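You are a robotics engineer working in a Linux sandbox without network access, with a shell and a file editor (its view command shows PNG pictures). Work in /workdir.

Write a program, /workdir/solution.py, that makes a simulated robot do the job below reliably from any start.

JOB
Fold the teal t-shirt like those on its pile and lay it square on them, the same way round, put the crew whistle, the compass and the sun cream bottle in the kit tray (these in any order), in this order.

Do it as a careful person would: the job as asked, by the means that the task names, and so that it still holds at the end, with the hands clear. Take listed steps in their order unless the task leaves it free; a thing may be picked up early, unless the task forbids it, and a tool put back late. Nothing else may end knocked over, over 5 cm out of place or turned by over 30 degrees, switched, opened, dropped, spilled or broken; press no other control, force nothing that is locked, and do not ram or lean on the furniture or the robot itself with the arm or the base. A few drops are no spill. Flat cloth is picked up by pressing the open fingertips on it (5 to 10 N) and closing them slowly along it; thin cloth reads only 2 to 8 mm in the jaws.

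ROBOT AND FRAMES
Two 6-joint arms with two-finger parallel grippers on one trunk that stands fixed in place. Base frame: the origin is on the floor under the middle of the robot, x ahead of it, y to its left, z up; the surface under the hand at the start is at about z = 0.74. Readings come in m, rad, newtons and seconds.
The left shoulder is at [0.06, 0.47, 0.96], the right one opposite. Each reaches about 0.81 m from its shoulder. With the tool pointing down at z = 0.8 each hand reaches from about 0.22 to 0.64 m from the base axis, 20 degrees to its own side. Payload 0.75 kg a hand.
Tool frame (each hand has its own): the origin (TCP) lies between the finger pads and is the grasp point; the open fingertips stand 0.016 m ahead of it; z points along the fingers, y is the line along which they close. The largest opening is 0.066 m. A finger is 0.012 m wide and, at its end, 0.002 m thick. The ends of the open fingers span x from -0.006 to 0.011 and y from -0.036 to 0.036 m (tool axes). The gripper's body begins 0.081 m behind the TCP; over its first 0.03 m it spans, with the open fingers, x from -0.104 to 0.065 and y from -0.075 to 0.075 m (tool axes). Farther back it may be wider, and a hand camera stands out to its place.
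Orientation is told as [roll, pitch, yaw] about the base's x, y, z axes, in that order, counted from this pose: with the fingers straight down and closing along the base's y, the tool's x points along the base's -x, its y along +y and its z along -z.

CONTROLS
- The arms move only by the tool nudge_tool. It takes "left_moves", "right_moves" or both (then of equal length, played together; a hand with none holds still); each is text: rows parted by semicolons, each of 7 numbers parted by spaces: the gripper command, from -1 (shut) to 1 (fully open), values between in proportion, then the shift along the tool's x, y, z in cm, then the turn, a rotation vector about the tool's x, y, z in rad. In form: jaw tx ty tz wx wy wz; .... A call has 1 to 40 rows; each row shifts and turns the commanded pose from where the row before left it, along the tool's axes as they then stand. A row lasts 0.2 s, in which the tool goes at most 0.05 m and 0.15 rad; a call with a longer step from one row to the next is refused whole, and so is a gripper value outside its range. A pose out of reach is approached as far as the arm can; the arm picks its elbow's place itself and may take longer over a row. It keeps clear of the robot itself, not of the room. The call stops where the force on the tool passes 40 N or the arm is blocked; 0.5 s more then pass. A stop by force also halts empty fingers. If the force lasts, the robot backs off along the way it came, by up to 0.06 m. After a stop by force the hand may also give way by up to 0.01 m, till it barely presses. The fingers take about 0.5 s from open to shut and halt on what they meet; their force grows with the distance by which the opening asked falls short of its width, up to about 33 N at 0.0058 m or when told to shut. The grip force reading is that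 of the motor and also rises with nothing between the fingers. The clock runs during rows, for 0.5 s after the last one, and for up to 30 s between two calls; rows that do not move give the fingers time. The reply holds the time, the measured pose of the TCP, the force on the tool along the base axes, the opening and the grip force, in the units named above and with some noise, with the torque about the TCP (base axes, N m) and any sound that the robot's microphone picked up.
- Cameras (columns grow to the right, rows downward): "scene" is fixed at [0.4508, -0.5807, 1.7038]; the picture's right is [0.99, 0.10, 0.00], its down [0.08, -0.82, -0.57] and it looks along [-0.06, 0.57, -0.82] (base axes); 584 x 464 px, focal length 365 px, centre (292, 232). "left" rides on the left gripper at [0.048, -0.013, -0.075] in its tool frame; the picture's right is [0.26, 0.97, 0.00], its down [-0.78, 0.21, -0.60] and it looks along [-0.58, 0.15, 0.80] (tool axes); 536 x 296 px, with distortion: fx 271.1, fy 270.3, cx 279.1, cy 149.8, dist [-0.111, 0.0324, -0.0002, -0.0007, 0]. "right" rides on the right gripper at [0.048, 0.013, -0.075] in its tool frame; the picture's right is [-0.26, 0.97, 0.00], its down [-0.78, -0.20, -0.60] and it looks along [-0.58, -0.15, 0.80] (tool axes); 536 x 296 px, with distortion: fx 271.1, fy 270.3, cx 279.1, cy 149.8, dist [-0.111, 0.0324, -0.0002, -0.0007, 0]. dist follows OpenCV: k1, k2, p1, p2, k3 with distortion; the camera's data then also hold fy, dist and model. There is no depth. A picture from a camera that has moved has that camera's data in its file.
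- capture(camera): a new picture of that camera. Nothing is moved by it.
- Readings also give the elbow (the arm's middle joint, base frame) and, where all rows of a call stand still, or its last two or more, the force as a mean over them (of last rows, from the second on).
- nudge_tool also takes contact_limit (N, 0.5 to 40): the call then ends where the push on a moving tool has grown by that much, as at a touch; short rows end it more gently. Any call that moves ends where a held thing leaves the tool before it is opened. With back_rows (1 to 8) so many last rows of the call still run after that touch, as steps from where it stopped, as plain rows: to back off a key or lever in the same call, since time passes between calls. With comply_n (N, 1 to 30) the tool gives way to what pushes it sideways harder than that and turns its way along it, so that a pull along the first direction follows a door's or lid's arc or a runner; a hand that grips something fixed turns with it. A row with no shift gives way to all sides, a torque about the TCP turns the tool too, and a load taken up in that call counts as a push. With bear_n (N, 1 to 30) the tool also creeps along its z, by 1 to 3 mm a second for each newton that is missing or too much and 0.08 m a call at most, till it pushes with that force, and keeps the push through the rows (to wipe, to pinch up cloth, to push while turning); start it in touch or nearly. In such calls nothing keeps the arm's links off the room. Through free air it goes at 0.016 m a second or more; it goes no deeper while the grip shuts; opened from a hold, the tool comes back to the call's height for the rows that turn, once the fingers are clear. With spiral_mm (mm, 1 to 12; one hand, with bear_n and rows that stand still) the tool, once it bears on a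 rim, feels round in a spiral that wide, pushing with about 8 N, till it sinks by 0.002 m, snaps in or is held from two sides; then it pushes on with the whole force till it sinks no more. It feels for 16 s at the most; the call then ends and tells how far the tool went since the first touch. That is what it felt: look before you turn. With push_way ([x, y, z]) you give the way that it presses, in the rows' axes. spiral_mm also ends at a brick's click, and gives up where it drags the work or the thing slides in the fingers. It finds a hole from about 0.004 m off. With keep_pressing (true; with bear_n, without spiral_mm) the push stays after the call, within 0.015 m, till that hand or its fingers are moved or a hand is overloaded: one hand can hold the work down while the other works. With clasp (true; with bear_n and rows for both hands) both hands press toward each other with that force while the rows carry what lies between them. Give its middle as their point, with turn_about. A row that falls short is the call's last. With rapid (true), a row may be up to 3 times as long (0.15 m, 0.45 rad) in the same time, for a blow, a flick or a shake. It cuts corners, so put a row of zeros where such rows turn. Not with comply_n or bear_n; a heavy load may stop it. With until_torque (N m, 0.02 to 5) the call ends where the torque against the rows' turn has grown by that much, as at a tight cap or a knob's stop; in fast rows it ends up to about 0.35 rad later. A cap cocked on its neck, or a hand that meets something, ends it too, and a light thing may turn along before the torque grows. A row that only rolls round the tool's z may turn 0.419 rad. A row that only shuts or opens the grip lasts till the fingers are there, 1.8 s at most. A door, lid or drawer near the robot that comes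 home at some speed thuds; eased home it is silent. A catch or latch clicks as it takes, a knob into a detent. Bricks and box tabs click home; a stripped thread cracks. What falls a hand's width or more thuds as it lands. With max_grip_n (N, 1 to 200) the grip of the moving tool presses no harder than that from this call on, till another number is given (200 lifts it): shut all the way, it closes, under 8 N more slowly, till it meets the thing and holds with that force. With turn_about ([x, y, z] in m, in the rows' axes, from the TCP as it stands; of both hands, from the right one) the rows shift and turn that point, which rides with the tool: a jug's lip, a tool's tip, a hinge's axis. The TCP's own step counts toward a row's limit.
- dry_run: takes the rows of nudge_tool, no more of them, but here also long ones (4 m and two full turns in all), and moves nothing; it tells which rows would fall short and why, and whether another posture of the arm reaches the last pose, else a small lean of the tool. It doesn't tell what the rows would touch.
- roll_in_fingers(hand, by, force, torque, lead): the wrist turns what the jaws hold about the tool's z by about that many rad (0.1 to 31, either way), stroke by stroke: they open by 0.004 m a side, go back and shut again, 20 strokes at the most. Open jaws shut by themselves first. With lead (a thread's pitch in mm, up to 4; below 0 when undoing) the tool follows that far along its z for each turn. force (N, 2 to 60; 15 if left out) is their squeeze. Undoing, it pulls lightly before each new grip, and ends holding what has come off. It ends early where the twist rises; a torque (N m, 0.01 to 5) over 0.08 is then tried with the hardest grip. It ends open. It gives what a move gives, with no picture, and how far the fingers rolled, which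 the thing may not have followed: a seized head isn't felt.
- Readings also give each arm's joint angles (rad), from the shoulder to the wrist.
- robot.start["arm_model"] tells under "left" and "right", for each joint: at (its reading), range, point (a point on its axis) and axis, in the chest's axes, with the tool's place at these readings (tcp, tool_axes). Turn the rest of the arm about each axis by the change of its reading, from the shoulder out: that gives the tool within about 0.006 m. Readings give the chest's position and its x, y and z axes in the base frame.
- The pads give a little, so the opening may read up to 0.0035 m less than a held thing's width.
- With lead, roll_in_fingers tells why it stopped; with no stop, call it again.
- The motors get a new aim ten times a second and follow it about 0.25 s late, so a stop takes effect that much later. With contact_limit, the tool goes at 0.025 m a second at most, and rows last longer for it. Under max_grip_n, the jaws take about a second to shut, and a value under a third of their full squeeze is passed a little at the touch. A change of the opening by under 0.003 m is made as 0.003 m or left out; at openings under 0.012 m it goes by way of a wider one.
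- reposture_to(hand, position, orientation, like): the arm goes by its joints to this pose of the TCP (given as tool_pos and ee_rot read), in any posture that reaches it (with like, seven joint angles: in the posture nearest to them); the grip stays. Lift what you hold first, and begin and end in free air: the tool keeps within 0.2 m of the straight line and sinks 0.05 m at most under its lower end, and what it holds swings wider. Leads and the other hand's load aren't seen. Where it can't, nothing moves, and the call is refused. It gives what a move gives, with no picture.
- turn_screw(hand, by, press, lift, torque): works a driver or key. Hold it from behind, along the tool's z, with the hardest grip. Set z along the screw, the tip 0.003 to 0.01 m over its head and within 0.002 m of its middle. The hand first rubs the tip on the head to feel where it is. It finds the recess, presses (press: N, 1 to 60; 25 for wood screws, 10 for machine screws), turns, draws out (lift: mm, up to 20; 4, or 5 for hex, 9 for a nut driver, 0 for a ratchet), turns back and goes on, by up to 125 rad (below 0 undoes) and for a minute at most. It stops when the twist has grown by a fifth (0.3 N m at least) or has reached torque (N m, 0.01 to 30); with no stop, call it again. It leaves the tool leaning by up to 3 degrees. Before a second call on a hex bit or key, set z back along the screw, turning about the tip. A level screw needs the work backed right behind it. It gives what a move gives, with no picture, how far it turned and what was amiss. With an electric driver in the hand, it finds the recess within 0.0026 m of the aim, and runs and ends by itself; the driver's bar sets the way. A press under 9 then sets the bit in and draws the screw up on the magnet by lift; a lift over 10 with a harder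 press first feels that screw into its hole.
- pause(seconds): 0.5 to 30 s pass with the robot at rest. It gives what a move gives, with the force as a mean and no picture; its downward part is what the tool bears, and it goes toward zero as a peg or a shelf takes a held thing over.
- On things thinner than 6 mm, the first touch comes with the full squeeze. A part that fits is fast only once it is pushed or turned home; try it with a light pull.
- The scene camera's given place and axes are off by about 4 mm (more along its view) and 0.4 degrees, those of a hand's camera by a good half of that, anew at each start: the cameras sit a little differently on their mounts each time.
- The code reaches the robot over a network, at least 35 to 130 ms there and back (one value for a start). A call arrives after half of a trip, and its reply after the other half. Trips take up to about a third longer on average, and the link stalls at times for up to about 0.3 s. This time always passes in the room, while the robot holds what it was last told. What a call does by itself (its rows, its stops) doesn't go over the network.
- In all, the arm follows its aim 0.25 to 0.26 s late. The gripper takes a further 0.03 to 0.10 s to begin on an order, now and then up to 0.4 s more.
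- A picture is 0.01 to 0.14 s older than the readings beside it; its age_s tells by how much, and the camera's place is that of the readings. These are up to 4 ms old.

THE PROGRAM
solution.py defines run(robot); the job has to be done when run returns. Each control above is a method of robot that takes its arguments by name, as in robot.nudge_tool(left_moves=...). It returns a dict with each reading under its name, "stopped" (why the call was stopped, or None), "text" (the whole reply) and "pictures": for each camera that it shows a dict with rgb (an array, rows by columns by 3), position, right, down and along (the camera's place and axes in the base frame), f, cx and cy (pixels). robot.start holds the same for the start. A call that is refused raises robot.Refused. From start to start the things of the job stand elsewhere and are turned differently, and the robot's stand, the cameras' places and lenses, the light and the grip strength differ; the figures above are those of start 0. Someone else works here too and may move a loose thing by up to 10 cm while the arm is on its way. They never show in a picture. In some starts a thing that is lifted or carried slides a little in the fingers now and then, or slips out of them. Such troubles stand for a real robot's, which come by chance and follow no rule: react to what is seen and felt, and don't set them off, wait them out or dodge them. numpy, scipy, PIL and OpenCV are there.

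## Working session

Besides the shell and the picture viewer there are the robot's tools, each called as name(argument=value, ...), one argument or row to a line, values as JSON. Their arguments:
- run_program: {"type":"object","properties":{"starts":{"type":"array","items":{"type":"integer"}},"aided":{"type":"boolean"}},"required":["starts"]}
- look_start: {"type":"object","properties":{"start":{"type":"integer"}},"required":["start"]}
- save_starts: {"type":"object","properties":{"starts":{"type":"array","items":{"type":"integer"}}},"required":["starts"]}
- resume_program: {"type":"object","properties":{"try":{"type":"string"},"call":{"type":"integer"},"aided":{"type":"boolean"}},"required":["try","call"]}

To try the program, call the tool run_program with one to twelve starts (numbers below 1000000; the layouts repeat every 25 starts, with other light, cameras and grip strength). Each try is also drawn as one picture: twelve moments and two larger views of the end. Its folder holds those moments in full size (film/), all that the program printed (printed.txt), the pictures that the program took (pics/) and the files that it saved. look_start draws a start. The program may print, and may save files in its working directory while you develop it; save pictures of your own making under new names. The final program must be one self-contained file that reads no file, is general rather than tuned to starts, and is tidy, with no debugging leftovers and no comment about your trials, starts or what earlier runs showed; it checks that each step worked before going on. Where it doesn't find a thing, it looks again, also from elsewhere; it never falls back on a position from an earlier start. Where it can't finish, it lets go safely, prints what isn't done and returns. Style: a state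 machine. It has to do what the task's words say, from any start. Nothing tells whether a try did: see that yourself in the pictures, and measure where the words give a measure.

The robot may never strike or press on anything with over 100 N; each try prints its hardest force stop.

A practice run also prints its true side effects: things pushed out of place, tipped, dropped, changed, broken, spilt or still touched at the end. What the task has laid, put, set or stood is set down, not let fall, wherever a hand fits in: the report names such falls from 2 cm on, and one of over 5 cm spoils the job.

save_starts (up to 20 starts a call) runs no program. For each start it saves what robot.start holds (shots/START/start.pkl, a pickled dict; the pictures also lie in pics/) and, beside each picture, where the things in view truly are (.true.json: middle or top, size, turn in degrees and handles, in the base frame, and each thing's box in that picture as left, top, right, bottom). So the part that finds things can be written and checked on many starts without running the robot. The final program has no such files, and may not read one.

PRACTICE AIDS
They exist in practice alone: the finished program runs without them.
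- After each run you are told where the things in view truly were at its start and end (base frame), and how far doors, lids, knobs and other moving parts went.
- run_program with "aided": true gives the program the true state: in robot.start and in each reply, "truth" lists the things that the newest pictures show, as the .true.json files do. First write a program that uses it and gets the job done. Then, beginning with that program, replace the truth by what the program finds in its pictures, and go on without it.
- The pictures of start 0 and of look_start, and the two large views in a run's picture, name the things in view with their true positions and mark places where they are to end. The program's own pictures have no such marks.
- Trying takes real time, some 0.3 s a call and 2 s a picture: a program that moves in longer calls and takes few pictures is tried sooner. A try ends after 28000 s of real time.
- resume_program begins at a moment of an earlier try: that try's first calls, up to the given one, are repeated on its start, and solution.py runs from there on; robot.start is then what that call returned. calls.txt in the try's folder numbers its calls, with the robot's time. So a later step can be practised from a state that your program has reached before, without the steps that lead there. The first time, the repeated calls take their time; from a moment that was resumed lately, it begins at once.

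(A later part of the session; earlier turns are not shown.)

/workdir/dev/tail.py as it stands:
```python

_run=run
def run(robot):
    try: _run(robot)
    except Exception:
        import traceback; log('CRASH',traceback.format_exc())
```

View /workdir/dev/t.png

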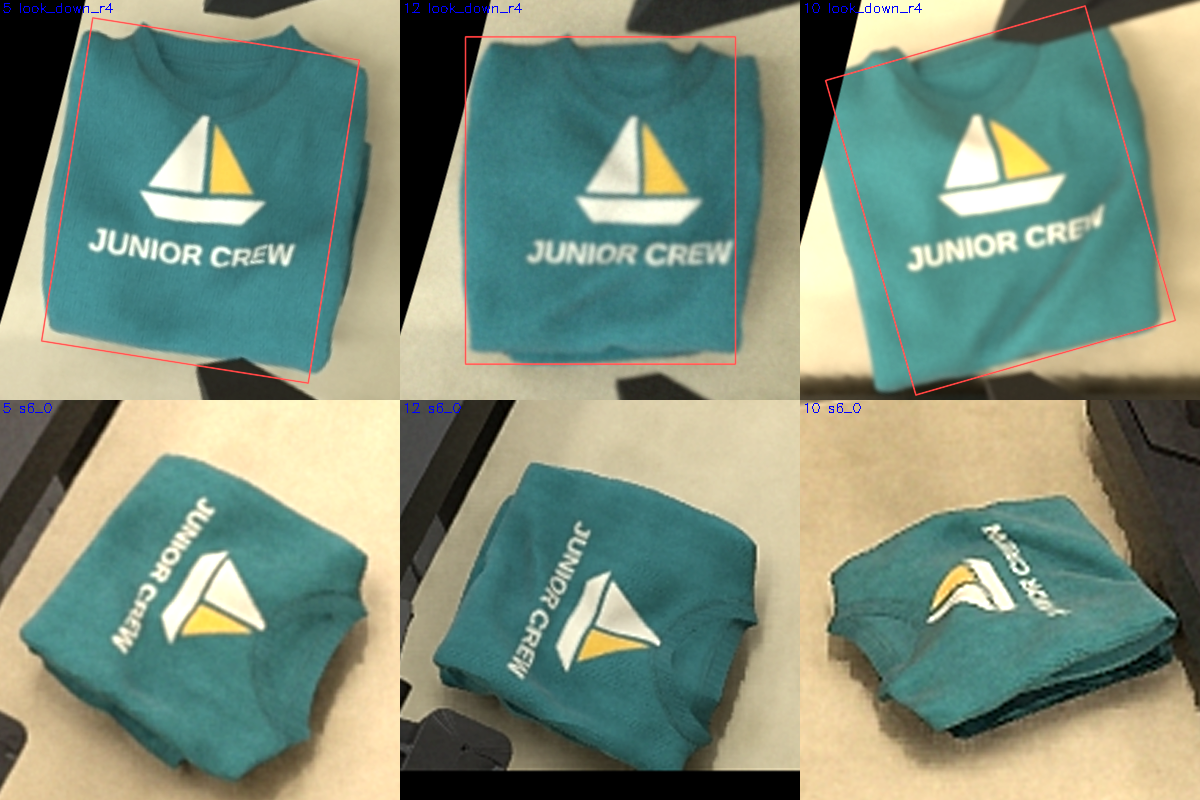

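```bash
cd /workdir && ls && cat build.sh && wc -l src/* dev/*.py && cat src/a_core.py
```

```text
build.sh
dev
pics
runs
shots
solution.py
src
start0
cd /workdir; cat src/[a-f]_*.py dev/shim.py dev/$1.py dev/tail.py > solution.py
   368 src/a_core.py
   149 src/b_shirt.py
   216 src/c_cloth.py
    76 src/d_transfer.py
    51 dev/cal1.py
    36 dev/cal2.py
    35 dev/cal3.py
    13 dev/cal4.py
    30 dev/e1.py
    10 dev/e10.py
    24 dev/e11.py
    15 dev/e12.py
    25 dev/e13.py
    21 dev/e14.py
    24 dev/e15.py
    30 dev/e2.py
    30 dev/e3.py
    79 dev/e4.py
    21 dev/e5.py
    18 dev/e6.py
    15 dev/e7.py
    57 dev/e8.py
    58 dev/e9.py
    37 dev/fake.py
    22 dev/fit.py
    14 dev/fit2.py
    21 dev/grid.py
    26 dev/kin.py
    83 dev/lib0.py
   123 dev/lib1.py
   159 dev/lib2.py
    16 dev/mont.py
    21 dev/montage.py
    16 dev/off.py
    36 dev/old_draw.py
    26 dev/old_flip.py
    98 dev/old_half.py
    17 dev/plat.py
    31 dev/rect.py
    43 dev/shim.py
    26 dev/show.py
    20 dev/t1.py
     6 dev/t2.py
     6 dev/tail.py
    23 dev/tops.py
    10 dev/tr.py
  2281 total
"""Folds the teal t-shirt onto its pile, then packs the whistle, the compass and the sun cream in the kit tray.

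The shirt lies face down with its collar away from the robot. Its sides are folded in and its hem is brought up to
the shoulders; the packet is then lifted by its fold, turned round and laid face up on the pile. The hand cameras
and the arms' joint readings are first calibrated against the outline of the flat shirt.
"""
import math

import cv2
import numpy as np
from scipy.spatial.transform import Rotation

TABLE = 0.74
FINGERTIP = 0.016                      # fingertips ahead of the TCP
OPEN = 0.066
HANDS = ('left', 'right')
SIDE = {'left': 1, 'right': -1}
DOWN = np.diag([-1.0, 1.0, -1.0])      # the tool's axes with the fingers straight down


class Failed(Exception):
    """A step cannot be done."""


# ---------------------------------------------------------------- geometry

def turn(vector):
    return cv2.Rodrigues(np.asarray(vector, float))[0]


def turn_of(matrix):
    return Rotation.from_matrix(matrix).as_rotvec()


def heading(angle):
    return np.array([math.cos(angle), math.sin(angle)])


def wrap(angle, period=2 * math.pi):
    return (angle + period / 2) % period - period / 2


def unit(vectors):
    return vectors / (np.linalg.norm(vectors, axis=-1, keepdims=True) + 1e-12)


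def tool_axes(yaw, lean):
    return turn([lean[1], -lean[0], 0.0]) @ turn([0.0, 0.0, yaw]) @ DOWN


class Frame:
    """A frame on the table: u runs along its heading, v to the left of that."""

    def __init__(self, origin, angle):
        self.origin, self.angle = np.array(origin, float), float(angle)
        self.u, self.v = heading(angle), heading(angle + math.pi / 2)

    def at(self, u, v):
        return self.origin + u * self.u + v * self.v

    def world(self, points):
        return self.origin + np.asarray(points) @ np.array([self.u, self.v])

    def local(self, points):
        return (np.asarray(points)[..., :2] - self.origin) @ np.array([self.u, self.v]).T

    def moved(self, u=0.0, v=0.0, angle=0.0):
        return Frame(self.at(u, v), self.angle + angle)


class Pose:
    """A hand's aim: the point between its fingertips, its yaw, where its fingers lean to (rad) and its gap."""

    def __init__(self, xy, z, yaw=0.0, lean=(0.0, 0.0), gap=0.0):
        self.xy, self.z, self.yaw, self.lean, self.gap = np.array(xy, float), z, yaw, np.array(lean, float), gap

    @property
    def point(self):
        return np.r_[self.xy, self.z]

    def but(self, by=(0.0, 0.0), up=0.0, **changes):
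        pose = Pose(**{**vars(self), **changes})
        pose.xy += by
        pose.z += up
        return pose

    def toward(self, other, part):
        return Pose(**{name: mine + (vars(other)[name] - mine) * part for name, mine in vars(self).items()})


# ---------------------------------------------------------------- arms

class Arm:
    """One arm's kinematics. It turns poses into rows, allowing for the joints' offsets, friction and sag."""

    JOINTS = [0, 1, 3, 4, 5, 6]

    def __init__(self, name, start):
        model, chest = start['arm_model'][name], np.array(start['chest position'])
        self.name, self.side = name, SIDE[name]
        self.home_angles = np.array(model['at'])[self.JOINTS]
        self.pivots = np.array(model['point'])[self.JOINTS] + chest
        self.joint_axes = unit(np.array(model['axis'])[self.JOINTS])
        self.home_tcp = np.array(model['tcp']) + chest
        self.home_axes = Rotation.from_matrix(np.array(model['tool_axes']).T).as_matrix()
        self.shoulder = self.pivots[1]
        self.offsets = np.zeros(6)     # true joint angles less their readings
        self.play = np.zeros(6)        # which way each joint last moved, -1 to 1
        self.read(start)
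        self.goal = Pose(self.tip[:2], self.tip[2], gap=self.gap if self.gap > 0.012 else 0.0)
        self.stand()

    def read(self, reply):
        self.readings = np.array(reply[self.name + '_joint angles'])[self.JOINTS]
        self.force = np.array(reply.get(self.name + '_mean force', reply[self.name + '_force']))
        self.gap = reply[self.name + '_finger_gap']
        self.told_tcp = np.array(reply[self.name + '_tool_pos'])
        self.told_axes = Rotation.from_euler('xyz', reply[self.name + '_ee_rot']).as_matrix() @ DOWN
        tcp, self.axes, _ = self.forward(self.readings + self.offsets)
        self.tip = tcp + FINGERTIP * self.axes[:, 2]

    def forward(self, angles):
        """The TCP, the tool's axes and the Jacobian."""
        rotation, shift, axes, pivots = np.eye(3), np.zeros(3), [], []
        for axis, pivot, angle in zip(self.joint_axes, self.pivots, angles - self.home_angles):
            axes.append(rotation @ axis)
            pivots.append(rotation @ pivot + shift)
            step = turn(axis * angle)
            shift, rotation = shift + rotation @ (pivot - step @ pivot), rotation @ step
        tcp, axes = rotation @ self.home_tcp + shift, np.array(axes)
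        return tcp, rotation @ self.home_axes, np.vstack([np.cross(axes, tcp - np.array(pivots)).T, axes.T])

    def inverse(self, tcp, axes, angles):
        for _ in range(20):
            at, now, jacobian = self.forward(angles)
            error = np.r_[tcp - at, turn_of(axes @ now.T)]
            if np.abs(error).max() < 2e-5:
                break
            angles = angles + np.linalg.solve(jacobian.T @ jacobian + 1e-5 * np.eye(6), jacobian.T @ error)
        return angles

    def radius(self, xy):
        return float(np.linalg.norm(xy[:2] - self.shoulder[:2]))

    def give(self, xy):
        """How far the hand yields for each newton that it presses down with."""
        return self.radius(xy) ** 2 / 360

    def margins(self, tip, axes):
        """The reach that the arm has to spare, and how far its wrist is from the straight posture where it would flip."""
        upper, fore, hand = 0.3059, 0.3, 0.2 + FINGERTIP
        wrist = tip - hand * axes[:, 2] - self.shoulder
        span = np.linalg.norm(wrist)
        rise = math.asin(wrist[2] / span)
        raised = math.acos(np.clip((upper ** 2 + span ** 2 - fore ** 2) / (2 * upper * span), -1, 1))
        bend = math.atan2(-axes[2, 2], axes[:2, 2] @ unit(wrist[:2])) + rise - math.asin(upper / fore * min(0.98, math.sin(raised)))
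        return min(0.592 - span, 0.1 * (rise + raised - 0.21)), bend - 0.22

    def place(self, pose):
        """The TCP and axes for a pose, with the fingers leant outward or inward as far as the arm needs."""
        outward = unit(pose.xy - self.shoulder[:2])

        def margins(tilt):
            return self.margins(pose.point, tool_axes(pose.yaw, pose.lean + outward * tilt))

        which = int(margins(0.0)[0] >= 0)
        step, bad, good = (0.1, -0.1)[which], 0.0, 0.0
        while margins(good)[which] < 0 and abs(good) < 0.9:
            bad, good = good, good + step
        while abs(good - bad) > 1e-3:
            middle = (bad + good) / 2
            bad, good = (middle, good) if margins(middle)[which] < 0 else (bad, middle)
        axes = tool_axes(pose.yaw, pose.lean + outward * good)
        return pose.point - FINGERTIP * axes[:, 2], axes

    def friction(self, xy):
        return np.array([0.0032, 0.011 + 0.018 * self.radius(xy), 0.0105, 0.0025, 0.0045, 0.004])

    def command_for(self, xy):
        sag = np.array([0.0, 0.048 * self.radius(xy), 0.008, 0.0, 0.0, 0.0])
        return self.forward(self.angles - self.offsets + self.friction(xy) * self.play - sag)[:2]

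    def settle(self):
        """Takes the command to be the one under which the arm would rest where it is."""
        self.angles = self.readings + self.offsets
        self.command = self.command_for(self.tip)

    def stand(self):
        """Makes the present pose the goal, as after a stop."""
        self.play[:] = 0
        self.settle()
        lean = unit(self.axes[:2, 2]) * math.acos(min(1.0, -self.axes[2, 2]))
        level = tool_axes(0.0, lean).T @ self.axes
        yaw = self.goal.yaw + wrap(-math.atan2(level[1, 0], level[0, 0]) - self.goal.yaw)
        self.goal = Pose(self.tip[:2], self.tip[2], yaw, lean, self.goal.gap)

    def steps_to(self, pose, step):
        places = [self.place(self.goal.toward(pose, part)) for part in np.linspace(0, 1, 7)]
        longest = max(max(np.linalg.norm(b[0] - a[0]) / step, np.linalg.norm(turn_of(a[1].T @ b[1])) / 0.13)
                      for a, b in zip(places, places[1:]))
        return max(1, math.ceil(6 * longest))

    def aim(self, pose):
        angles = self.inverse(*self.place(pose), self.angles)
        self.play = np.clip(self.play + (angles - self.angles) / (0.3 * self.friction(pose.xy)), -1, 1)
        self.angles, self.goal = angles, pose
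        return self.command_for(pose.xy)

    def rows_needed(self, command):
        return max(1, math.ceil(max(np.linalg.norm(command[0] - self.command[0]) / 0.0495,
                                    np.linalg.norm(turn_of(self.command[1].T @ command[1])) / 0.149)))

    def rows(self, command, count):
        tcp, axes = self.command
        shift, spin = (command[0] - tcp) / count, turn_of(axes.T @ command[1]) / count
        self.command = command
        jaw = np.clip(2 * self.goal.gap / OPEN - 1, -1, 1)
        return ['%.3f %.4f %.4f %.4f %.5f %.5f %.5f' % (jaw, *(100 * shift @ axes @ turn(spin * i)), *spin)
                for i in range(count)]


# ---------------------------------------------------------------- pictures

class View:
    """A picture and the place of its camera. A hand's camera is placed through the joint readings."""

    def __init__(self, camera, picture, arm, errors):
        self.camera, self.rgb, self.arm = camera, np.asarray(picture['rgb']), arm
        self.lens = np.array([[picture['f'], 0, picture['cx']],
                              [0, picture.get('fy', picture['f']), picture['cy']], [0, 0, 1.0]])
        self.distortion = np.array(picture.get('dist', np.zeros(5)), float)
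        self.mount = np.array(picture['position'])
        self.mount_axes = np.array([picture['right'], picture['down'], picture['along']]).T
        if arm:
            self.readings = arm.readings
            self.mount = arm.told_axes.T @ (self.mount - arm.told_tcp)
            self.mount_axes = arm.told_axes.T @ self.mount_axes
        self.position, self.axes = self.placed(errors)

    def placed(self, errors):
        """The camera's place and axes, given its mount's turn and shift and, on a hand, the joints' offsets."""
        position, axes = self.mount + errors[3:6], turn(errors[:3]) @ self.mount_axes
        if not self.arm:
            return position, axes
        tcp, tool, _ = self.arm.forward(self.readings + errors[6:])
        return tcp + tool @ position, tool @ axes

    def rays(self, pixels):
        """Directions in the camera's own axes."""
        pixels = np.asarray(pixels, float).reshape(-1, 1, 2) + 0.5
        flat = cv2.undistortPoints(pixels, self.lens, self.distortion).reshape(-1, 2)
        return np.c_[flat, np.ones(len(flat))]

    def on_level(self, pixels, z):
        return meet_level(self.position, self.rays(pixels) @ self.axes.T, z)

    def project(self, points):
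        """Pixels; those of points far outside the field of view are put off the picture."""
        seen = (np.asarray(points, float) - self.position) @ self.axes
        depth = np.maximum(seen[..., 2], 1e-4)
        x, y = np.clip(seen[..., 0] / depth, -2, 2), np.clip(seen[..., 1] / depth, -2, 2)
        k1, k2, p1, p2, k3 = self.distortion
        r2 = x * x + y * y
        gain = np.where(r2 < 2.5, 1 + r2 * (k1 + r2 * (k2 + r2 * k3)), 1.0)
        x, y = x * gain + 2 * p1 * x * y + p2 * (r2 + 2 * x * x), y * gain + p1 * (r2 + 2 * y * y) + 2 * p2 * x * y
        return np.stack([x, y], -1) * self.lens.diagonal()[:2] + self.lens[:2, 2] - 0.5

    def sample(self, image, xy, z):
        """The image's values at a grid of places on a level; 0 where they are out of view."""
        pixels = self.project(np.dstack([xy, np.full(xy.shape[:2], z)])).astype(np.float32)
        return cv2.remap(image, pixels[..., 0], pixels[..., 1], cv2.INTER_LINEAR)


def meet_level(position, rays, z):
    return position[:2] + rays[:, :2] * ((z - position[2]) / np.minimum(rays[:, 2], -1e-3))[:, None]


def grid(frame, u_range, v_range, cell):
    u, v = np.meshgrid(np.arange(*u_range, cell), np.arange(*v_range, cell), indexing='ij')
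    return frame.world(np.dstack([u, v]))


def square(size):
    return np.ones((size, size), np.uint8)


# ---------------------------------------------------------------- the robot

class Rig:
    """Moves the hands through poses and takes pictures."""

    def __init__(self, robot):
        self.robot = robot
        self.arms = {hand: Arm(hand, robot.start) for hand in HANDS}
        self.errors = {'scene': np.zeros(6), 'left': np.zeros(12), 'right': np.zeros(12)}
        self.reply, self.stopped = robot.start, None

    def take(self, reply):
        for arm in self.arms.values():
            arm.read(reply)
        self.reply = reply
        return reply

    def correct(self, errors):
        self.errors = errors
        for hand, arm in self.arms.items():
            arm.offsets = errors[hand][6:]
            arm.read(self.reply)
            arm.settle()
            arm.goal = arm.goal.but(xy=arm.tip[:2], z=arm.tip[2])

    def look(self, camera):
        picture = self.robot.capture(camera=camera)['pictures'][camera]
        return View(camera, picture, self.arms.get(camera), self.errors[camera])

    def move(self, paths, step=0.04, loaded=False, **options):
        """Takes each hand through its list of poses, in time with the other. False if the move was stopped."""
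        arms = [self.arms[hand] for hand in paths]
        rows = {hand: [] for hand in paths}
        for i in range(max(map(len, paths.values()))):
            legs = [(arm, arm.goal, path[min(i, len(path) - 1)]) for arm, path in zip(arms, paths.values())]
            steps = max(arm.steps_to(end, step) for arm, _, end in legs)
            for j in range(1, steps + 1):
                commands = [arm.aim(begin.toward(end, j / steps)) for arm, begin, end in legs]
                count = max(arm.rows_needed(command) for arm, command in zip(arms, commands))
                for arm, command in zip(arms, commands):
                    rows[arm.name] += arm.rows(command, count)
        for i in range(0, len(rows[arms[0].name]), 40):
            moves = {hand + '_moves': '; '.join(rows[hand][i:i + 40]) for hand in paths}
            reply = self.take(self.robot.nudge_tool(**moves, **options))
            self.stopped = reply['stopped'] or ('out of reach' if 'out of reach' in reply['text'] else None)
            if self.stopped:
                break
        for arm in arms:
            if self.stopped:
                arm.stand()
            elif not loaded:
                arm.settle()
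        return not self.stopped

    def clears_body(self, hand, pose):
        """Whether the controller would take the hand straight to the pose."""
        arm = self.arms[hand]
        tcp, axes = arm.forward(arm.inverse(*arm.place(pose), arm.angles) - arm.offsets)[:2]
        row = '%.3f %.3f %.3f %.3f %.4f %.4f %.4f' % (2 * pose.gap / OPEN - 1, *(100 * (tcp - arm.told_tcp) @ arm.told_axes),
                                                      *turn_of(arm.told_axes.T @ axes))
        return 'body' not in self.robot.dry_run(**{hand + '_moves': row})['text']

    def look_down(self, hand, xy, z, yaw=None):
        """A picture of a place on the table from a hand's camera at about this height, between the open fingers."""
        arm = self.arms[hand]
        yaw = arm.side * math.pi / 2 if yaw is None else yaw
        camera, sight = np.array([0.048, -0.013 * arm.side, -0.075 - FINGERTIP]), (-0.44, 0.143 * arm.side, 1.0)
        pose = Pose(xy, z - 0.1, yaw, -0.41 * heading(yaw) - 0.13 * arm.side * heading(yaw + math.pi / 2), OPEN)
        for _ in range(8):
            axes = arm.place(pose)[1]
            pose = pose.but(by=0.4 * (xy - meet_level(pose.point + axes @ camera, (axes @ sight)[None], TABLE)[0]))
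        self.move({hand: [arm.goal.but(z=max(0.92, arm.goal.z)), pose]})
        return self.look(hand)

    def park(self, hands=HANDS):
        """Lifts the hands and takes them out of the scene camera's way."""
        paths = {}
        for hand in hands:
            goal = self.arms[hand].goal
            paths[hand] = [goal.but(z=max(0.92, goal.z)), Pose((0.30, 0.5 * SIDE[hand]), 0.98, gap=0.036)]
        self.move(paths)
```

```bash
cd /workdir && cat src/b_shirt.py src/c_cloth.py
```

```text
# ---------------------------------------------------------------- seeing the shirt

CLOTH = TABLE + 0.003                  # the height of the flat shirt's outline
HALF_OUTLINE = np.array([(0.0, 0.0), (0.0, 0.1665), (0.263, 0.1663), (0.2476, 0.2034), (0.3424, 0.2626),
                         (0.4005, 0.1632), (0.4458, 0.0513), (0.435, 0.0)])     # from the hem's middle to the neck's
OUTLINE = np.vstack([HALF_OUTLINE[1:], HALF_OUTLINE[-2:0:-1] * (1, -1)])


def cloth_and_table(view):
    """Masks of the teal cloth, of the bare table and of what is dark, as the robot is."""
    red, green, blue = cv2.GaussianBlur(view.rgb, (0, 0), 0.6).astype(np.float32).transpose(2, 0, 1)
    light = (red + green + blue) / 3 + 1
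    teal = ((green + blue) / 2 - red) / light
    cloth = (teal > 0.3) & (light > 28) & (blue > 0.72 * green)
    table = (teal < 0.08) & (red > 75) & (red > blue)
    dark = (teal < 0.3) & (light < 48)
    return cloth.astype(np.uint8), table.astype(np.uint8), dark.astype(np.uint8)


def cloth_edge(view):
    """Pixels where the cloth borders on the table, and the outward direction at each."""
    cloth, table, dark = cloth_and_table(view)
    clear = (cv2.dilate(table, square(7)) > 0) & (cv2.dilate(cv2.erode(dark, square(3)), square(9)) == 0)
    clear[:4] = clear[-4:] = clear[:, :4] = clear[:, -4:] = False
    rims = [rim[:, 0] for rim in cv2.findContours(cloth, cv2.RETR_LIST, cv2.CHAIN_APPROX_NONE)[0] if len(rim) > 40]
    pixels = np.vstack(rims + [np.zeros((1, 2), int)])
    pixels = pixels[clear[pixels[:, 1], pixels[:, 0]]]
    if len(pixels) == 0:
        return np.zeros((0, 2)), np.zeros((0, 2))
    red = view.rgb[..., 0].astype(np.float32)
    outward = unit(np.stack(np.gradient(cv2.GaussianBlur(red, (0, 0), 1.5))[::-1], -1)[pixels[:, 1], pixels[:, 0]])
    along = np.arange(-3, 4.1, 0.5)
    probes = (pixels[:, None] + outward[:, None] * along[:, None]).astype(np.float32)
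    rise = np.clip(np.diff(cv2.remap(red, probes[..., 0], probes[..., 1], cv2.INTER_LINEAR)), 0, None) ** 2
    return pixels + outward * (rise @ (along[1:] - 0.25) / (rise.sum(1) + 1e-6))[:, None], outward


def cloth_outline(view, z=CLOTH):
    """The cloth's edge laid on a level: pixels, places and outward normals."""
    pixels, outward = cloth_edge(view)
    if len(pixels) == 0:
        return pixels, pixels, pixels
    places = view.on_level(pixels, z)
    tangents = unit(view.on_level(pixels + outward[:, ::-1] * (1, -1), z) - places)
    normals = tangents[:, ::-1] * (1, -1)
    normals *= np.sign(((view.on_level(pixels + outward, z) - places) * normals).sum(1))[:, None]
    return pixels, places, normals


def match_outline(points, normals, outline):
    """For each point, the nearest side of the outline that faces its way: distance, a point on it, its normal."""
    sides = np.roll(outline, -1, 0) - outline
    facing = unit(sides)[:, ::-1] * (-1, 1)
    offsets = points[:, None] - outline
    part = np.clip((offsets * sides).sum(-1) / (sides * sides).sum(-1), 0, 1)
    distance = np.linalg.norm(offsets - part[..., None] * sides, axis=-1) + (normals @ facing.T < 0.7)
    nearest = distance.argmin(1)
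    return distance.min(1), outline[nearest], facing[nearest]


def find_flat_shirt(view):
    """The frame of the spread shirt, with its origin at the middle of the hem, or None."""
    cloth, table, _ = cloth_and_table(view)
    cell, margin = 0.005, np.array([0.03, 0.29])
    pattern = np.zeros((102, 116), np.uint8)
    cv2.fillPoly(pattern, [np.round((OUTLINE + margin)[:, ::-1] / cell).astype(np.int32)], 1)
    pattern = 2.0 * pattern.astype(np.float32) - cv2.dilate(pattern, square(9))
    best, found = 0.4 * np.abs(pattern).sum(), None
    for angle in np.radians(np.arange(-24, 25, 4)):
        places = grid(Frame((0.0, 0.0), angle), (0.0, 0.95), (-0.7, 0.7), cell)
        seen = view.sample(cloth.astype(np.float32) - table, places, CLOTH)
        _, score, _, (column, row) = cv2.minMaxLoc(cv2.matchTemplate(seen, pattern, cv2.TM_CCORR))
        if score > best:
            best, found = score, Frame(places[row, column], angle).moved(*margin)
    return found


def calibrate(views, shirt):
    """Fits the shirt's frame, the cameras' mounts and the joints' offsets to the shirt's outline in all views.

    Gives the frame, the errors by camera, and the share of each camera's edge that fits.
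    """
    spread = np.r_[[0.1] * 3, [0.007] * 3, [0.004] * 3,
                   np.tile(np.r_[[0.005] * 3, [0.0025] * 3, 0.02, 0.012, 0.01, 0.06, 0.02, 0.04], 2)]
    spans = {'scene': np.arange(3, 9), 'left': np.arange(9, 21), 'right': np.arange(21, 33)}
    shots = []
    for view in views:
        pixels, places, normals = cloth_outline(view)
        normals = normals @ np.array([shirt.u, shirt.v]).T
        keep = match_outline(shirt.local(places), normals, OUTLINE)[0] < 0.04
        keep &= np.linalg.norm(shirt.local(places) - (0.44, 0.0), axis=1) > 0.06
        if view.arm:
            keep &= np.linalg.norm(places - view.position[:2], axis=1) < 0.35
        if keep.sum() > 20:
            shots.append((view, view.rays(pixels[keep][::3]), normals[keep][::3]))

    def laid(view, rays, values):
        position, axes = view.placed(values[3:])
        return shirt.moved(*values[:3]).local(meet_level(position, rays @ axes.T, CLOTH))

    values, fits = np.zeros(33), {}
    for tolerance in [0.02] * 3 + [0.01] * 2 + [0.004] * 3 + [0.002] * 3:
        normal, pull = np.diag((0.003 / spread) ** 2), (0.003 / spread) ** 2 * values
        fits = {camera: [] for camera in spans}
        for view, rays, normals in shots:
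            own = np.r_[0, 1, 2, spans[view.camera]]
            points = laid(view, rays, values[own])
            distance, anchor, facing = match_outline(points, normals, OUTLINE)
            weight = (1.0 if view.arm else 0.5) / (1 + (distance / tolerance) ** 2)
            slope = np.stack([((laid(view, rays, values[own] + 1e-5 * nudge) - points) * facing).sum(1) / 1e-5
                              for nudge in np.eye(len(own))], 1)
            normal[np.ix_(own, own)] += slope.T @ (slope * weight[:, None])
            pull[own] += slope.T @ (weight * ((points - anchor) * facing).sum(1))
            fits[view.camera] += list(distance < 0.004)
        values -= np.linalg.solve(normal, pull)
    return (shirt.moved(*values[:3]), {camera: values[span] for camera, span in spans.items()},
            {camera: np.mean(fit or [0.0]) for camera, fit in fits.items()})


def rectangle(u0, u1, half_width):
    return np.array([(u0, half_width), (u1, half_width), (u1, -half_width), (u0, -half_width)])


def fit_outline(views, frame, outline, centre, radius, z=CLOTH, reach=0.03, turn_spread=0.05):
    """Moves the frame so that the outline lies on the cloth's edge within a radius of a point of the frame.

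    Gives the new frame and the length of edge that fits along u and along v.
    """
    seen = [cloth_outline(view, z)[1:] for view in views]
    places, normals = (np.vstack(part) for part in zip(*seen))
    near = np.linalg.norm(frame.local(places) - centre, axis=1) < radius
    places, normals = places[near], normals[near]
    if len(places) < 10:
        return frame, np.zeros(2)
    pivot, outline = frame.moved(*centre), outline - centre
    prior, values = (0.01 / np.array([0.02, 0.02, turn_spread])) ** 2, np.zeros(3)
    for tolerance in reach * np.array([1, 1, 0.5, 0.25, 0.15, 0.1, 0.1]):
        fitted = pivot.moved(*values)
        points = fitted.local(places)
        distance, anchor, facing = match_outline(points, normals @ np.array([fitted.u, fitted.v]).T, outline)
        weight = 1 / (1 + (distance / tolerance) ** 2) ** 2
        slope = np.c_[facing, points[:, 0] * facing[:, 1] - points[:, 1] * facing[:, 0]]
        values += np.linalg.solve(slope.T @ (slope * weight[:, None]) + np.diag(prior),
                                  slope.T @ (weight * ((points - anchor) * facing).sum(1)) - prior * values)
    good = distance < 0.005
    cells = [np.unique(np.round(points[good & (np.abs(facing[:, 1 - i]) > 0.4)] / 0.004), axis=0) for i in (0, 1)]
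    return pivot.moved(*values).moved(*-np.asarray(centre)), 0.004 * np.array([len(c) for c in cells])


# ---------------------------------------------------------------- handling the shirt

FOLD_LINE = 0.098                      # the side folds' distance from the shirt's middle
HEM_AT = 0.187                         # how far out the hem is to lie: clear of the robot, with the shoulders in reach


class Pinch:
    """A pinch at the cloth's edge: one finger on the cloth at a spot, the other outward of it on the table."""

    def __init__(self, spot, outward, yaw, gap, lean=(0.0, 0.0), force=12.0, thickness=0.0):
        self.spot, self.outward, self.yaw, self.gap = spot, outward, yaw, gap
        self.lean, self.force, self.thickness = np.array(lean, float), force, thickness

    def pose(self, arm, height, gap=None):
        """The hand's pose with the lower fingertip at this height over the table."""
        gap = self.gap if gap is None else gap
        pose = Pose(self.spot, TABLE, self.yaw, self.lean, gap)
        axes = arm.place(pose)[1]
        across = axes[:, 1] * np.sign(axes[:2, 1] @ self.outward)
        return pose.but(by=across[:2] * gap / 2, up=height + abs(across[2]) * (gap / 2 + 0.002) + 0.006 * abs(axes[2, 0]))


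def holds_cloth(arm):
    return 0.0012 < arm.gap < 0.02


def hover(rig, pinches, height=0.05):
    paths = {}
    for hand, pinch in pinches.items():
        arm = rig.arms[hand]
        over = pinch.pose(arm, pinch.thickness + height)
        paths[hand] = [over]
        if np.linalg.norm(over.xy - arm.goal.xy) > 0.04:
            paths[hand] = [arm.goal.but(z=max(0.86, arm.goal.z)), over.but(z=max(0.86, over.z)), over]
    rig.move(paths)


def press_and_close(rig, pinches):
    """Presses the open fingertips down and closes them along the table. Gives the hands that got no cloth."""
    arms = rig.arms
    rig.move({hand: [pinch.pose(arms[hand], pinch.thickness + 0.016)] for hand, pinch in pinches.items()})
    depth = {hand: (pinch.force - 3) * arms[hand].give(pinch.spot) - 0.002 for hand, pinch in pinches.items()}
    rig.move({hand: [pinch.pose(arms[hand], 0.006), pinch.pose(arms[hand], -depth[hand])]
              for hand, pinch in pinches.items()}, step=0.01, loaded=True)
    for _ in range(3):
        light = {hand: pinch for hand, pinch in pinches.items() if arms[hand].force[2] < 0.75 * pinch.force}
        if not light:
            break
        for hand, pinch in light.items():
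            depth[hand] += max(0.0015, (pinch.force - max(3, arms[hand].force[2])) * arms[hand].give(pinch.spot))
        rig.move({hand: [pinch.pose(arms[hand], -depth[hand])] for hand, pinch in light.items()}, loaded=True)
    if V.get('pics'): [rig.look(hand, 'pa_' + hand[0]) for hand in pinches]
    rig.move({hand: [pinch.pose(arms[hand], -depth[hand] - 0.03 * (pinch.gap - gap), gap)
                     for gap in np.linspace(pinch.gap, 0, 5)[1:]] for hand, pinch in pinches.items()}, loaded=True)
    if V.get('pics'): [rig.look(hand, 'pb_' + hand[0]) for hand in pinches]
    log('PINCH', G.tag, {hand[0]: arms[hand].gap for hand in pinches})
    return [hand for hand in pinches if not holds_cloth(arms[hand])]


def pinch_up(rig, hands, plan, look_first=True):
    """Pinches the cloth with these hands. plan(hand, view) gives a pinch, by a hand's picture if there is one."""
    pinches = {hand: plan(hand, None) for hand in hands}
    for attempt in range(4):
        hover(rig, pinches)
        if look_first or attempt:
            pinches = {hand: plan(hand, rig.look(hand, G.tag + '_' + hand[0])) for hand in pinches}
        for hand, pinch in pinches.items():
            pinch.lean -= pinch.outward * (0.0, 0.04, -0.03, 0.07)[attempt]
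            sideways = pinch.outward[::-1] * (1, -1)
            for _ in range(6 * (pinch.spot[0] < 0.3)):
                if rig.clears_body(hand, pinch.pose(rig.arms[hand], -0.008).but(by=(-0.005, 0.0))):
                    break
                pinch.lean -= 0.06 * sideways * np.sign(sideways[0])
                log('   more lean', hand, pinch.lean)
        pinches = {hand: pinches[hand] for hand in press_and_close(rig, pinches)}
        if not pinches:
            return
        rig.move({hand: [pinch.pose(rig.arms[hand], 0.003), pinch.pose(rig.arms[hand], 0.02)]
                  for hand, pinch in pinches.items()})
    raise Failed('the cloth could not be pinched')


def fold_over(rig, hand, target, height):
    """Carries the pinched cloth over an arc to a target, lays it down and lets go."""
    arm = rig.arms[hand]
    begin, path = arm.goal.but(xy=arm.tip[:2]), []
    for angle in np.linspace(0, math.pi, 7)[1:]:
        part = (1 - math.cos(angle)) / 4 + angle / (2 * math.pi)
        path.append(begin.but(by=(target - begin.xy) * part,
                              z=TABLE + height * math.sin(angle) + 0.021 * part + (0.008 if angle < 2 else 0)))
    rig.move({hand: path}, step=0.025)
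    held = holds_cloth(arm)
    onward, wide = unit(target - begin.xy), arm.goal.but(gap=0.05)
    rig.move({hand: [wide, wide.but(by=onward * 0.002), wide.but(by=onward * 0.01, z=0.87)]}, step=0.025)
    return held


def calibration_views(rig, shirt):
    views = []
    for u, v, z, yaw in ((0.07, 0.15, 0.86, 1.57), (0.17, 0.12, 0.88, 1.57), (0.19, 0.17, 0.86, 0.0), (0.31, 0.21, 0.89, -1.57)):
        paths = {}
        for hand in HANDS:
            spot = np.maximum(shirt.at(u, SIDE[hand] * v), (0.30, -1.0))
            paths[hand] = [Pose(spot, z, shirt.angle + SIDE[hand] * yaw, gap=OPEN)]
            if not views:
                paths[hand].insert(0, paths[hand][0].but(z=0.93))
        rig.move(paths)
        views += [rig.look(hand, 'cal_' + hand[0]) for hand in HANDS]
    return views


SLEEVE_GRIP = np.array([0.305, 0.2145])


def sleeve_pinch(shirt, hand, view, swung=0.0):
    """The pinch at a cuff; the sleeve may have swung about the neck toward the hem."""
    side = SIDE[hand]
    frame = shirt.moved(0.44, side * 0.05, side * swung).moved(-0.44, -side * 0.05)
    if view:
        frame, fit = fit_outline([view], frame, OUTLINE, (0.305, side * 0.23), 0.09, turn_spread=0.15)
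        log('   sleeve', hand, np.round(shirt.local(frame.at(*SLEEVE_GRIP * (1, side))), 3), round(frame.angle - shirt.angle, 2), fit)
    return Pinch(frame.at(*SLEEVE_GRIP * (1, side)), side * shirt.v, shirt.angle, 0.036, -side * shirt.v * 0.02, 9.0)


def fold_hem_corners(rig, shirt):
    """Draws the shirt in by its hem, so that its shoulders come within reach, and folds the hem's corners in."""
    grip_u, grip_v = 0.032, 0.1665 - 0.025

    def plan(hand, view):
        side, frame = SIDE[hand], shirt
        if view:
            frame, fit = fit_outline([view], shirt, OUTLINE, (grip_u + 0.02, side * 0.1665), 0.08)
            log('   hem', hand, np.round(shirt.local(frame.at(grip_u, side * grip_v)), 3), fit)
        return Pinch(frame.at(grip_u, side * grip_v), side * shirt.v, shirt.angle, 0.037, -side * shirt.v * 0.02 - shirt.u * V['hback'])

    G.tag = 'hem'
    pinch_up(rig, HANDS, plan, look_first=False)
    pull = shirt.origin[0] - HEM_AT
    if pull > 0.005:
        held = {hand: rig.arms[hand].goal.but(xy=rig.arms[hand].tip[:2], z=TABLE + 0.008) for hand in HANDS}
        rig.move({hand: [pose, pose.but(by=-shirt.u * pull + SIDE[hand] * shirt.v * 0.003)] for hand, pose in held.items()}, step=0.015)
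        shirt = shirt.moved(u=-pull)
    for hand in ('right', 'left'):
        side = SIDE[hand]
        fold_over(rig, hand, shirt.at(grip_u, side * (2 * FOLD_LINE - grip_v - V['hin'])), 0.75 * (grip_v - FOLD_LINE))
        rig.move({hand: [Pose(shirt.at(0.24, side * 0.2), 0.87, shirt.angle, gap=0.04)]})
    return shirt


def fold_sleeves(rig, shirt):
    G.tag = 'slv'
    pinch_up(rig, HANDS, lambda hand, view: sleeve_pinch(shirt, hand, view, swung=0.21))
    grip_u, grip_v = SLEEVE_GRIP
    for hand in ('right', 'left'):
        side = SIDE[hand]
        fold_over(rig, hand, shirt.at(grip_u - 0.005, side * (2 * FOLD_LINE - grip_v - 0.004)), 0.75 * (grip_v - FOLD_LINE))
        rig.move({hand: [Pose(shirt.at(0.16, side * 0.24), 0.9, shirt.angle + side * 0.6, gap=0.04)]})


PILE_TOP = TABLE + 0.042
PILE_LENGTH, PILE_WIDTH = 0.229, 0.189
STRIP = np.array([(0.0, FOLD_LINE), (0.427, FOLD_LINE), (0.4458, 0.0513), (0.435, 0.0),
                  (0.4458, -0.0513), (0.427, -FOLD_LINE), (0.0, -FOLD_LINE)])


def side_of(view, frame, direction, low, high, z):
    """How far out along a direction of the frame the cloth's edge lies, between two corners of a window."""
    _, places, normals = cloth_outline(view, z)
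    points, facing = frame.local(places), normals @ np.array([frame.u, frame.v]).T @ direction
    inside = (facing > 0.8) & (points > low).all(1) & (points < high).all(1)
    return np.median(points[inside] @ direction) if inside.sum() > 8 else np.nan


def nearer_hand(rig, xy):
    return min(HANDS, key=lambda hand: rig.arms[hand].radius(xy))


def fold_in_half(rig, shirt):
    """Brings the shoulders over to the hem, which turns the shirt's front up."""
    grip_u, grip_v, slant = V['gu'], V['gv'], math.radians(V['phi'])
    views = [rig.look_down(hand, shirt.at(0.36, SIDE[hand] * 0.09), 1.05, -SIDE[hand] * 0.6) for hand in HANDS]
    top, fit = fit_outline(views, shirt, STRIP, (0.40, 0.0), 0.14, CLOTH + 0.002)
    log('   top', shirt.local(top.at(0.435, 0)), top.angle - shirt.angle, fit)

    def plan(hand, view):
        side = SIDE[hand]
        outward, inward = heading(top.angle + side * slant), heading(top.angle + side * (slant - math.pi / 2))
        spot = top.at(grip_u, side * grip_v)
        tilt = np.clip(5.6 * (rig.arms[hand].radius(spot + outward * 0.025) - 0.59), 0.45, 0.66)
        return Pinch(spot, outward, top.angle + side * (slant - math.pi / 2), V['ggap'], inward * tilt - outward * 0.02, 14.0, 0.012)

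    G.tag = 'half'
    pinch_up(rig, HANDS, plan, look_first=False)
    begin = {hand: rig.arms[hand].goal for hand in HANDS}
    strip = Frame(shirt.origin, math.atan2(*(top.at(0.42, 0) - shirt.origin)[::-1]))
    length = np.mean([strip.local(rig.arms[hand].tip)[0] for hand in HANDS])

    def held(hand, u, height, part):
        side = SIDE[hand]
        end = Pose((0, 0), 0, strip.angle + side * math.radians(V['yend']), -side * strip.v * V['lam'] + strip.u * V['back'])
        return begin[hand].toward(end, part).but(xy=strip.at(u, side * (grip_v + V['wide'] * min(1, 0.5 + part))), z=TABLE + height)

    crest = 0.585 - strip.origin[0]
    rig.move({hand: [held(hand, length, 0.03, 0.0), held(hand, length - 0.01, 0.11, 0.2), held(hand, crest, 0.21, 0.5),
                     held(hand, crest - 0.15, 0.185, 1.0)] for hand in HANDS}, step=0.03)
    rig.look('scene', 's3_')
    hem, fit = fit_outline([rig.look(hand, 'hem_' + hand[0]) for hand in HANDS], strip.moved(u=crest - 0.29), STRIP, (0.0, 0.0), 0.125, CLOTH + 0.003, reach=0.04)
    log('   hem', hem.origin, strip.local(hem.origin) - (crest, 0), round(hem.angle - strip.angle, 2), fit)
    begin_u = crest - 0.15 - strip.local(hem.origin)[0]
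    strip = Frame(hem.origin, strip.angle)
    rig.move({hand: [held(hand, begin_u + (V['end'] - begin_u) * math.sin(a) ** 0.8, V['ez'] + (0.185 - V['ez']) * (1 - a / (math.pi / 2)), 1.0)
                     for a in np.linspace(0, math.pi / 2, 5)[1:]] for hand in HANDS}, step=0.03)
    let_go(rig, {hand: -strip.u for hand in HANDS}, V['sweep'])
    rig.move({hand: [Pose((0.34, strip.origin[1] + SIDE[hand] * 0.3), 0.95, gap=0.04)] for hand in HANDS})
    return strip.moved(u=0.208, angle=math.pi)
```

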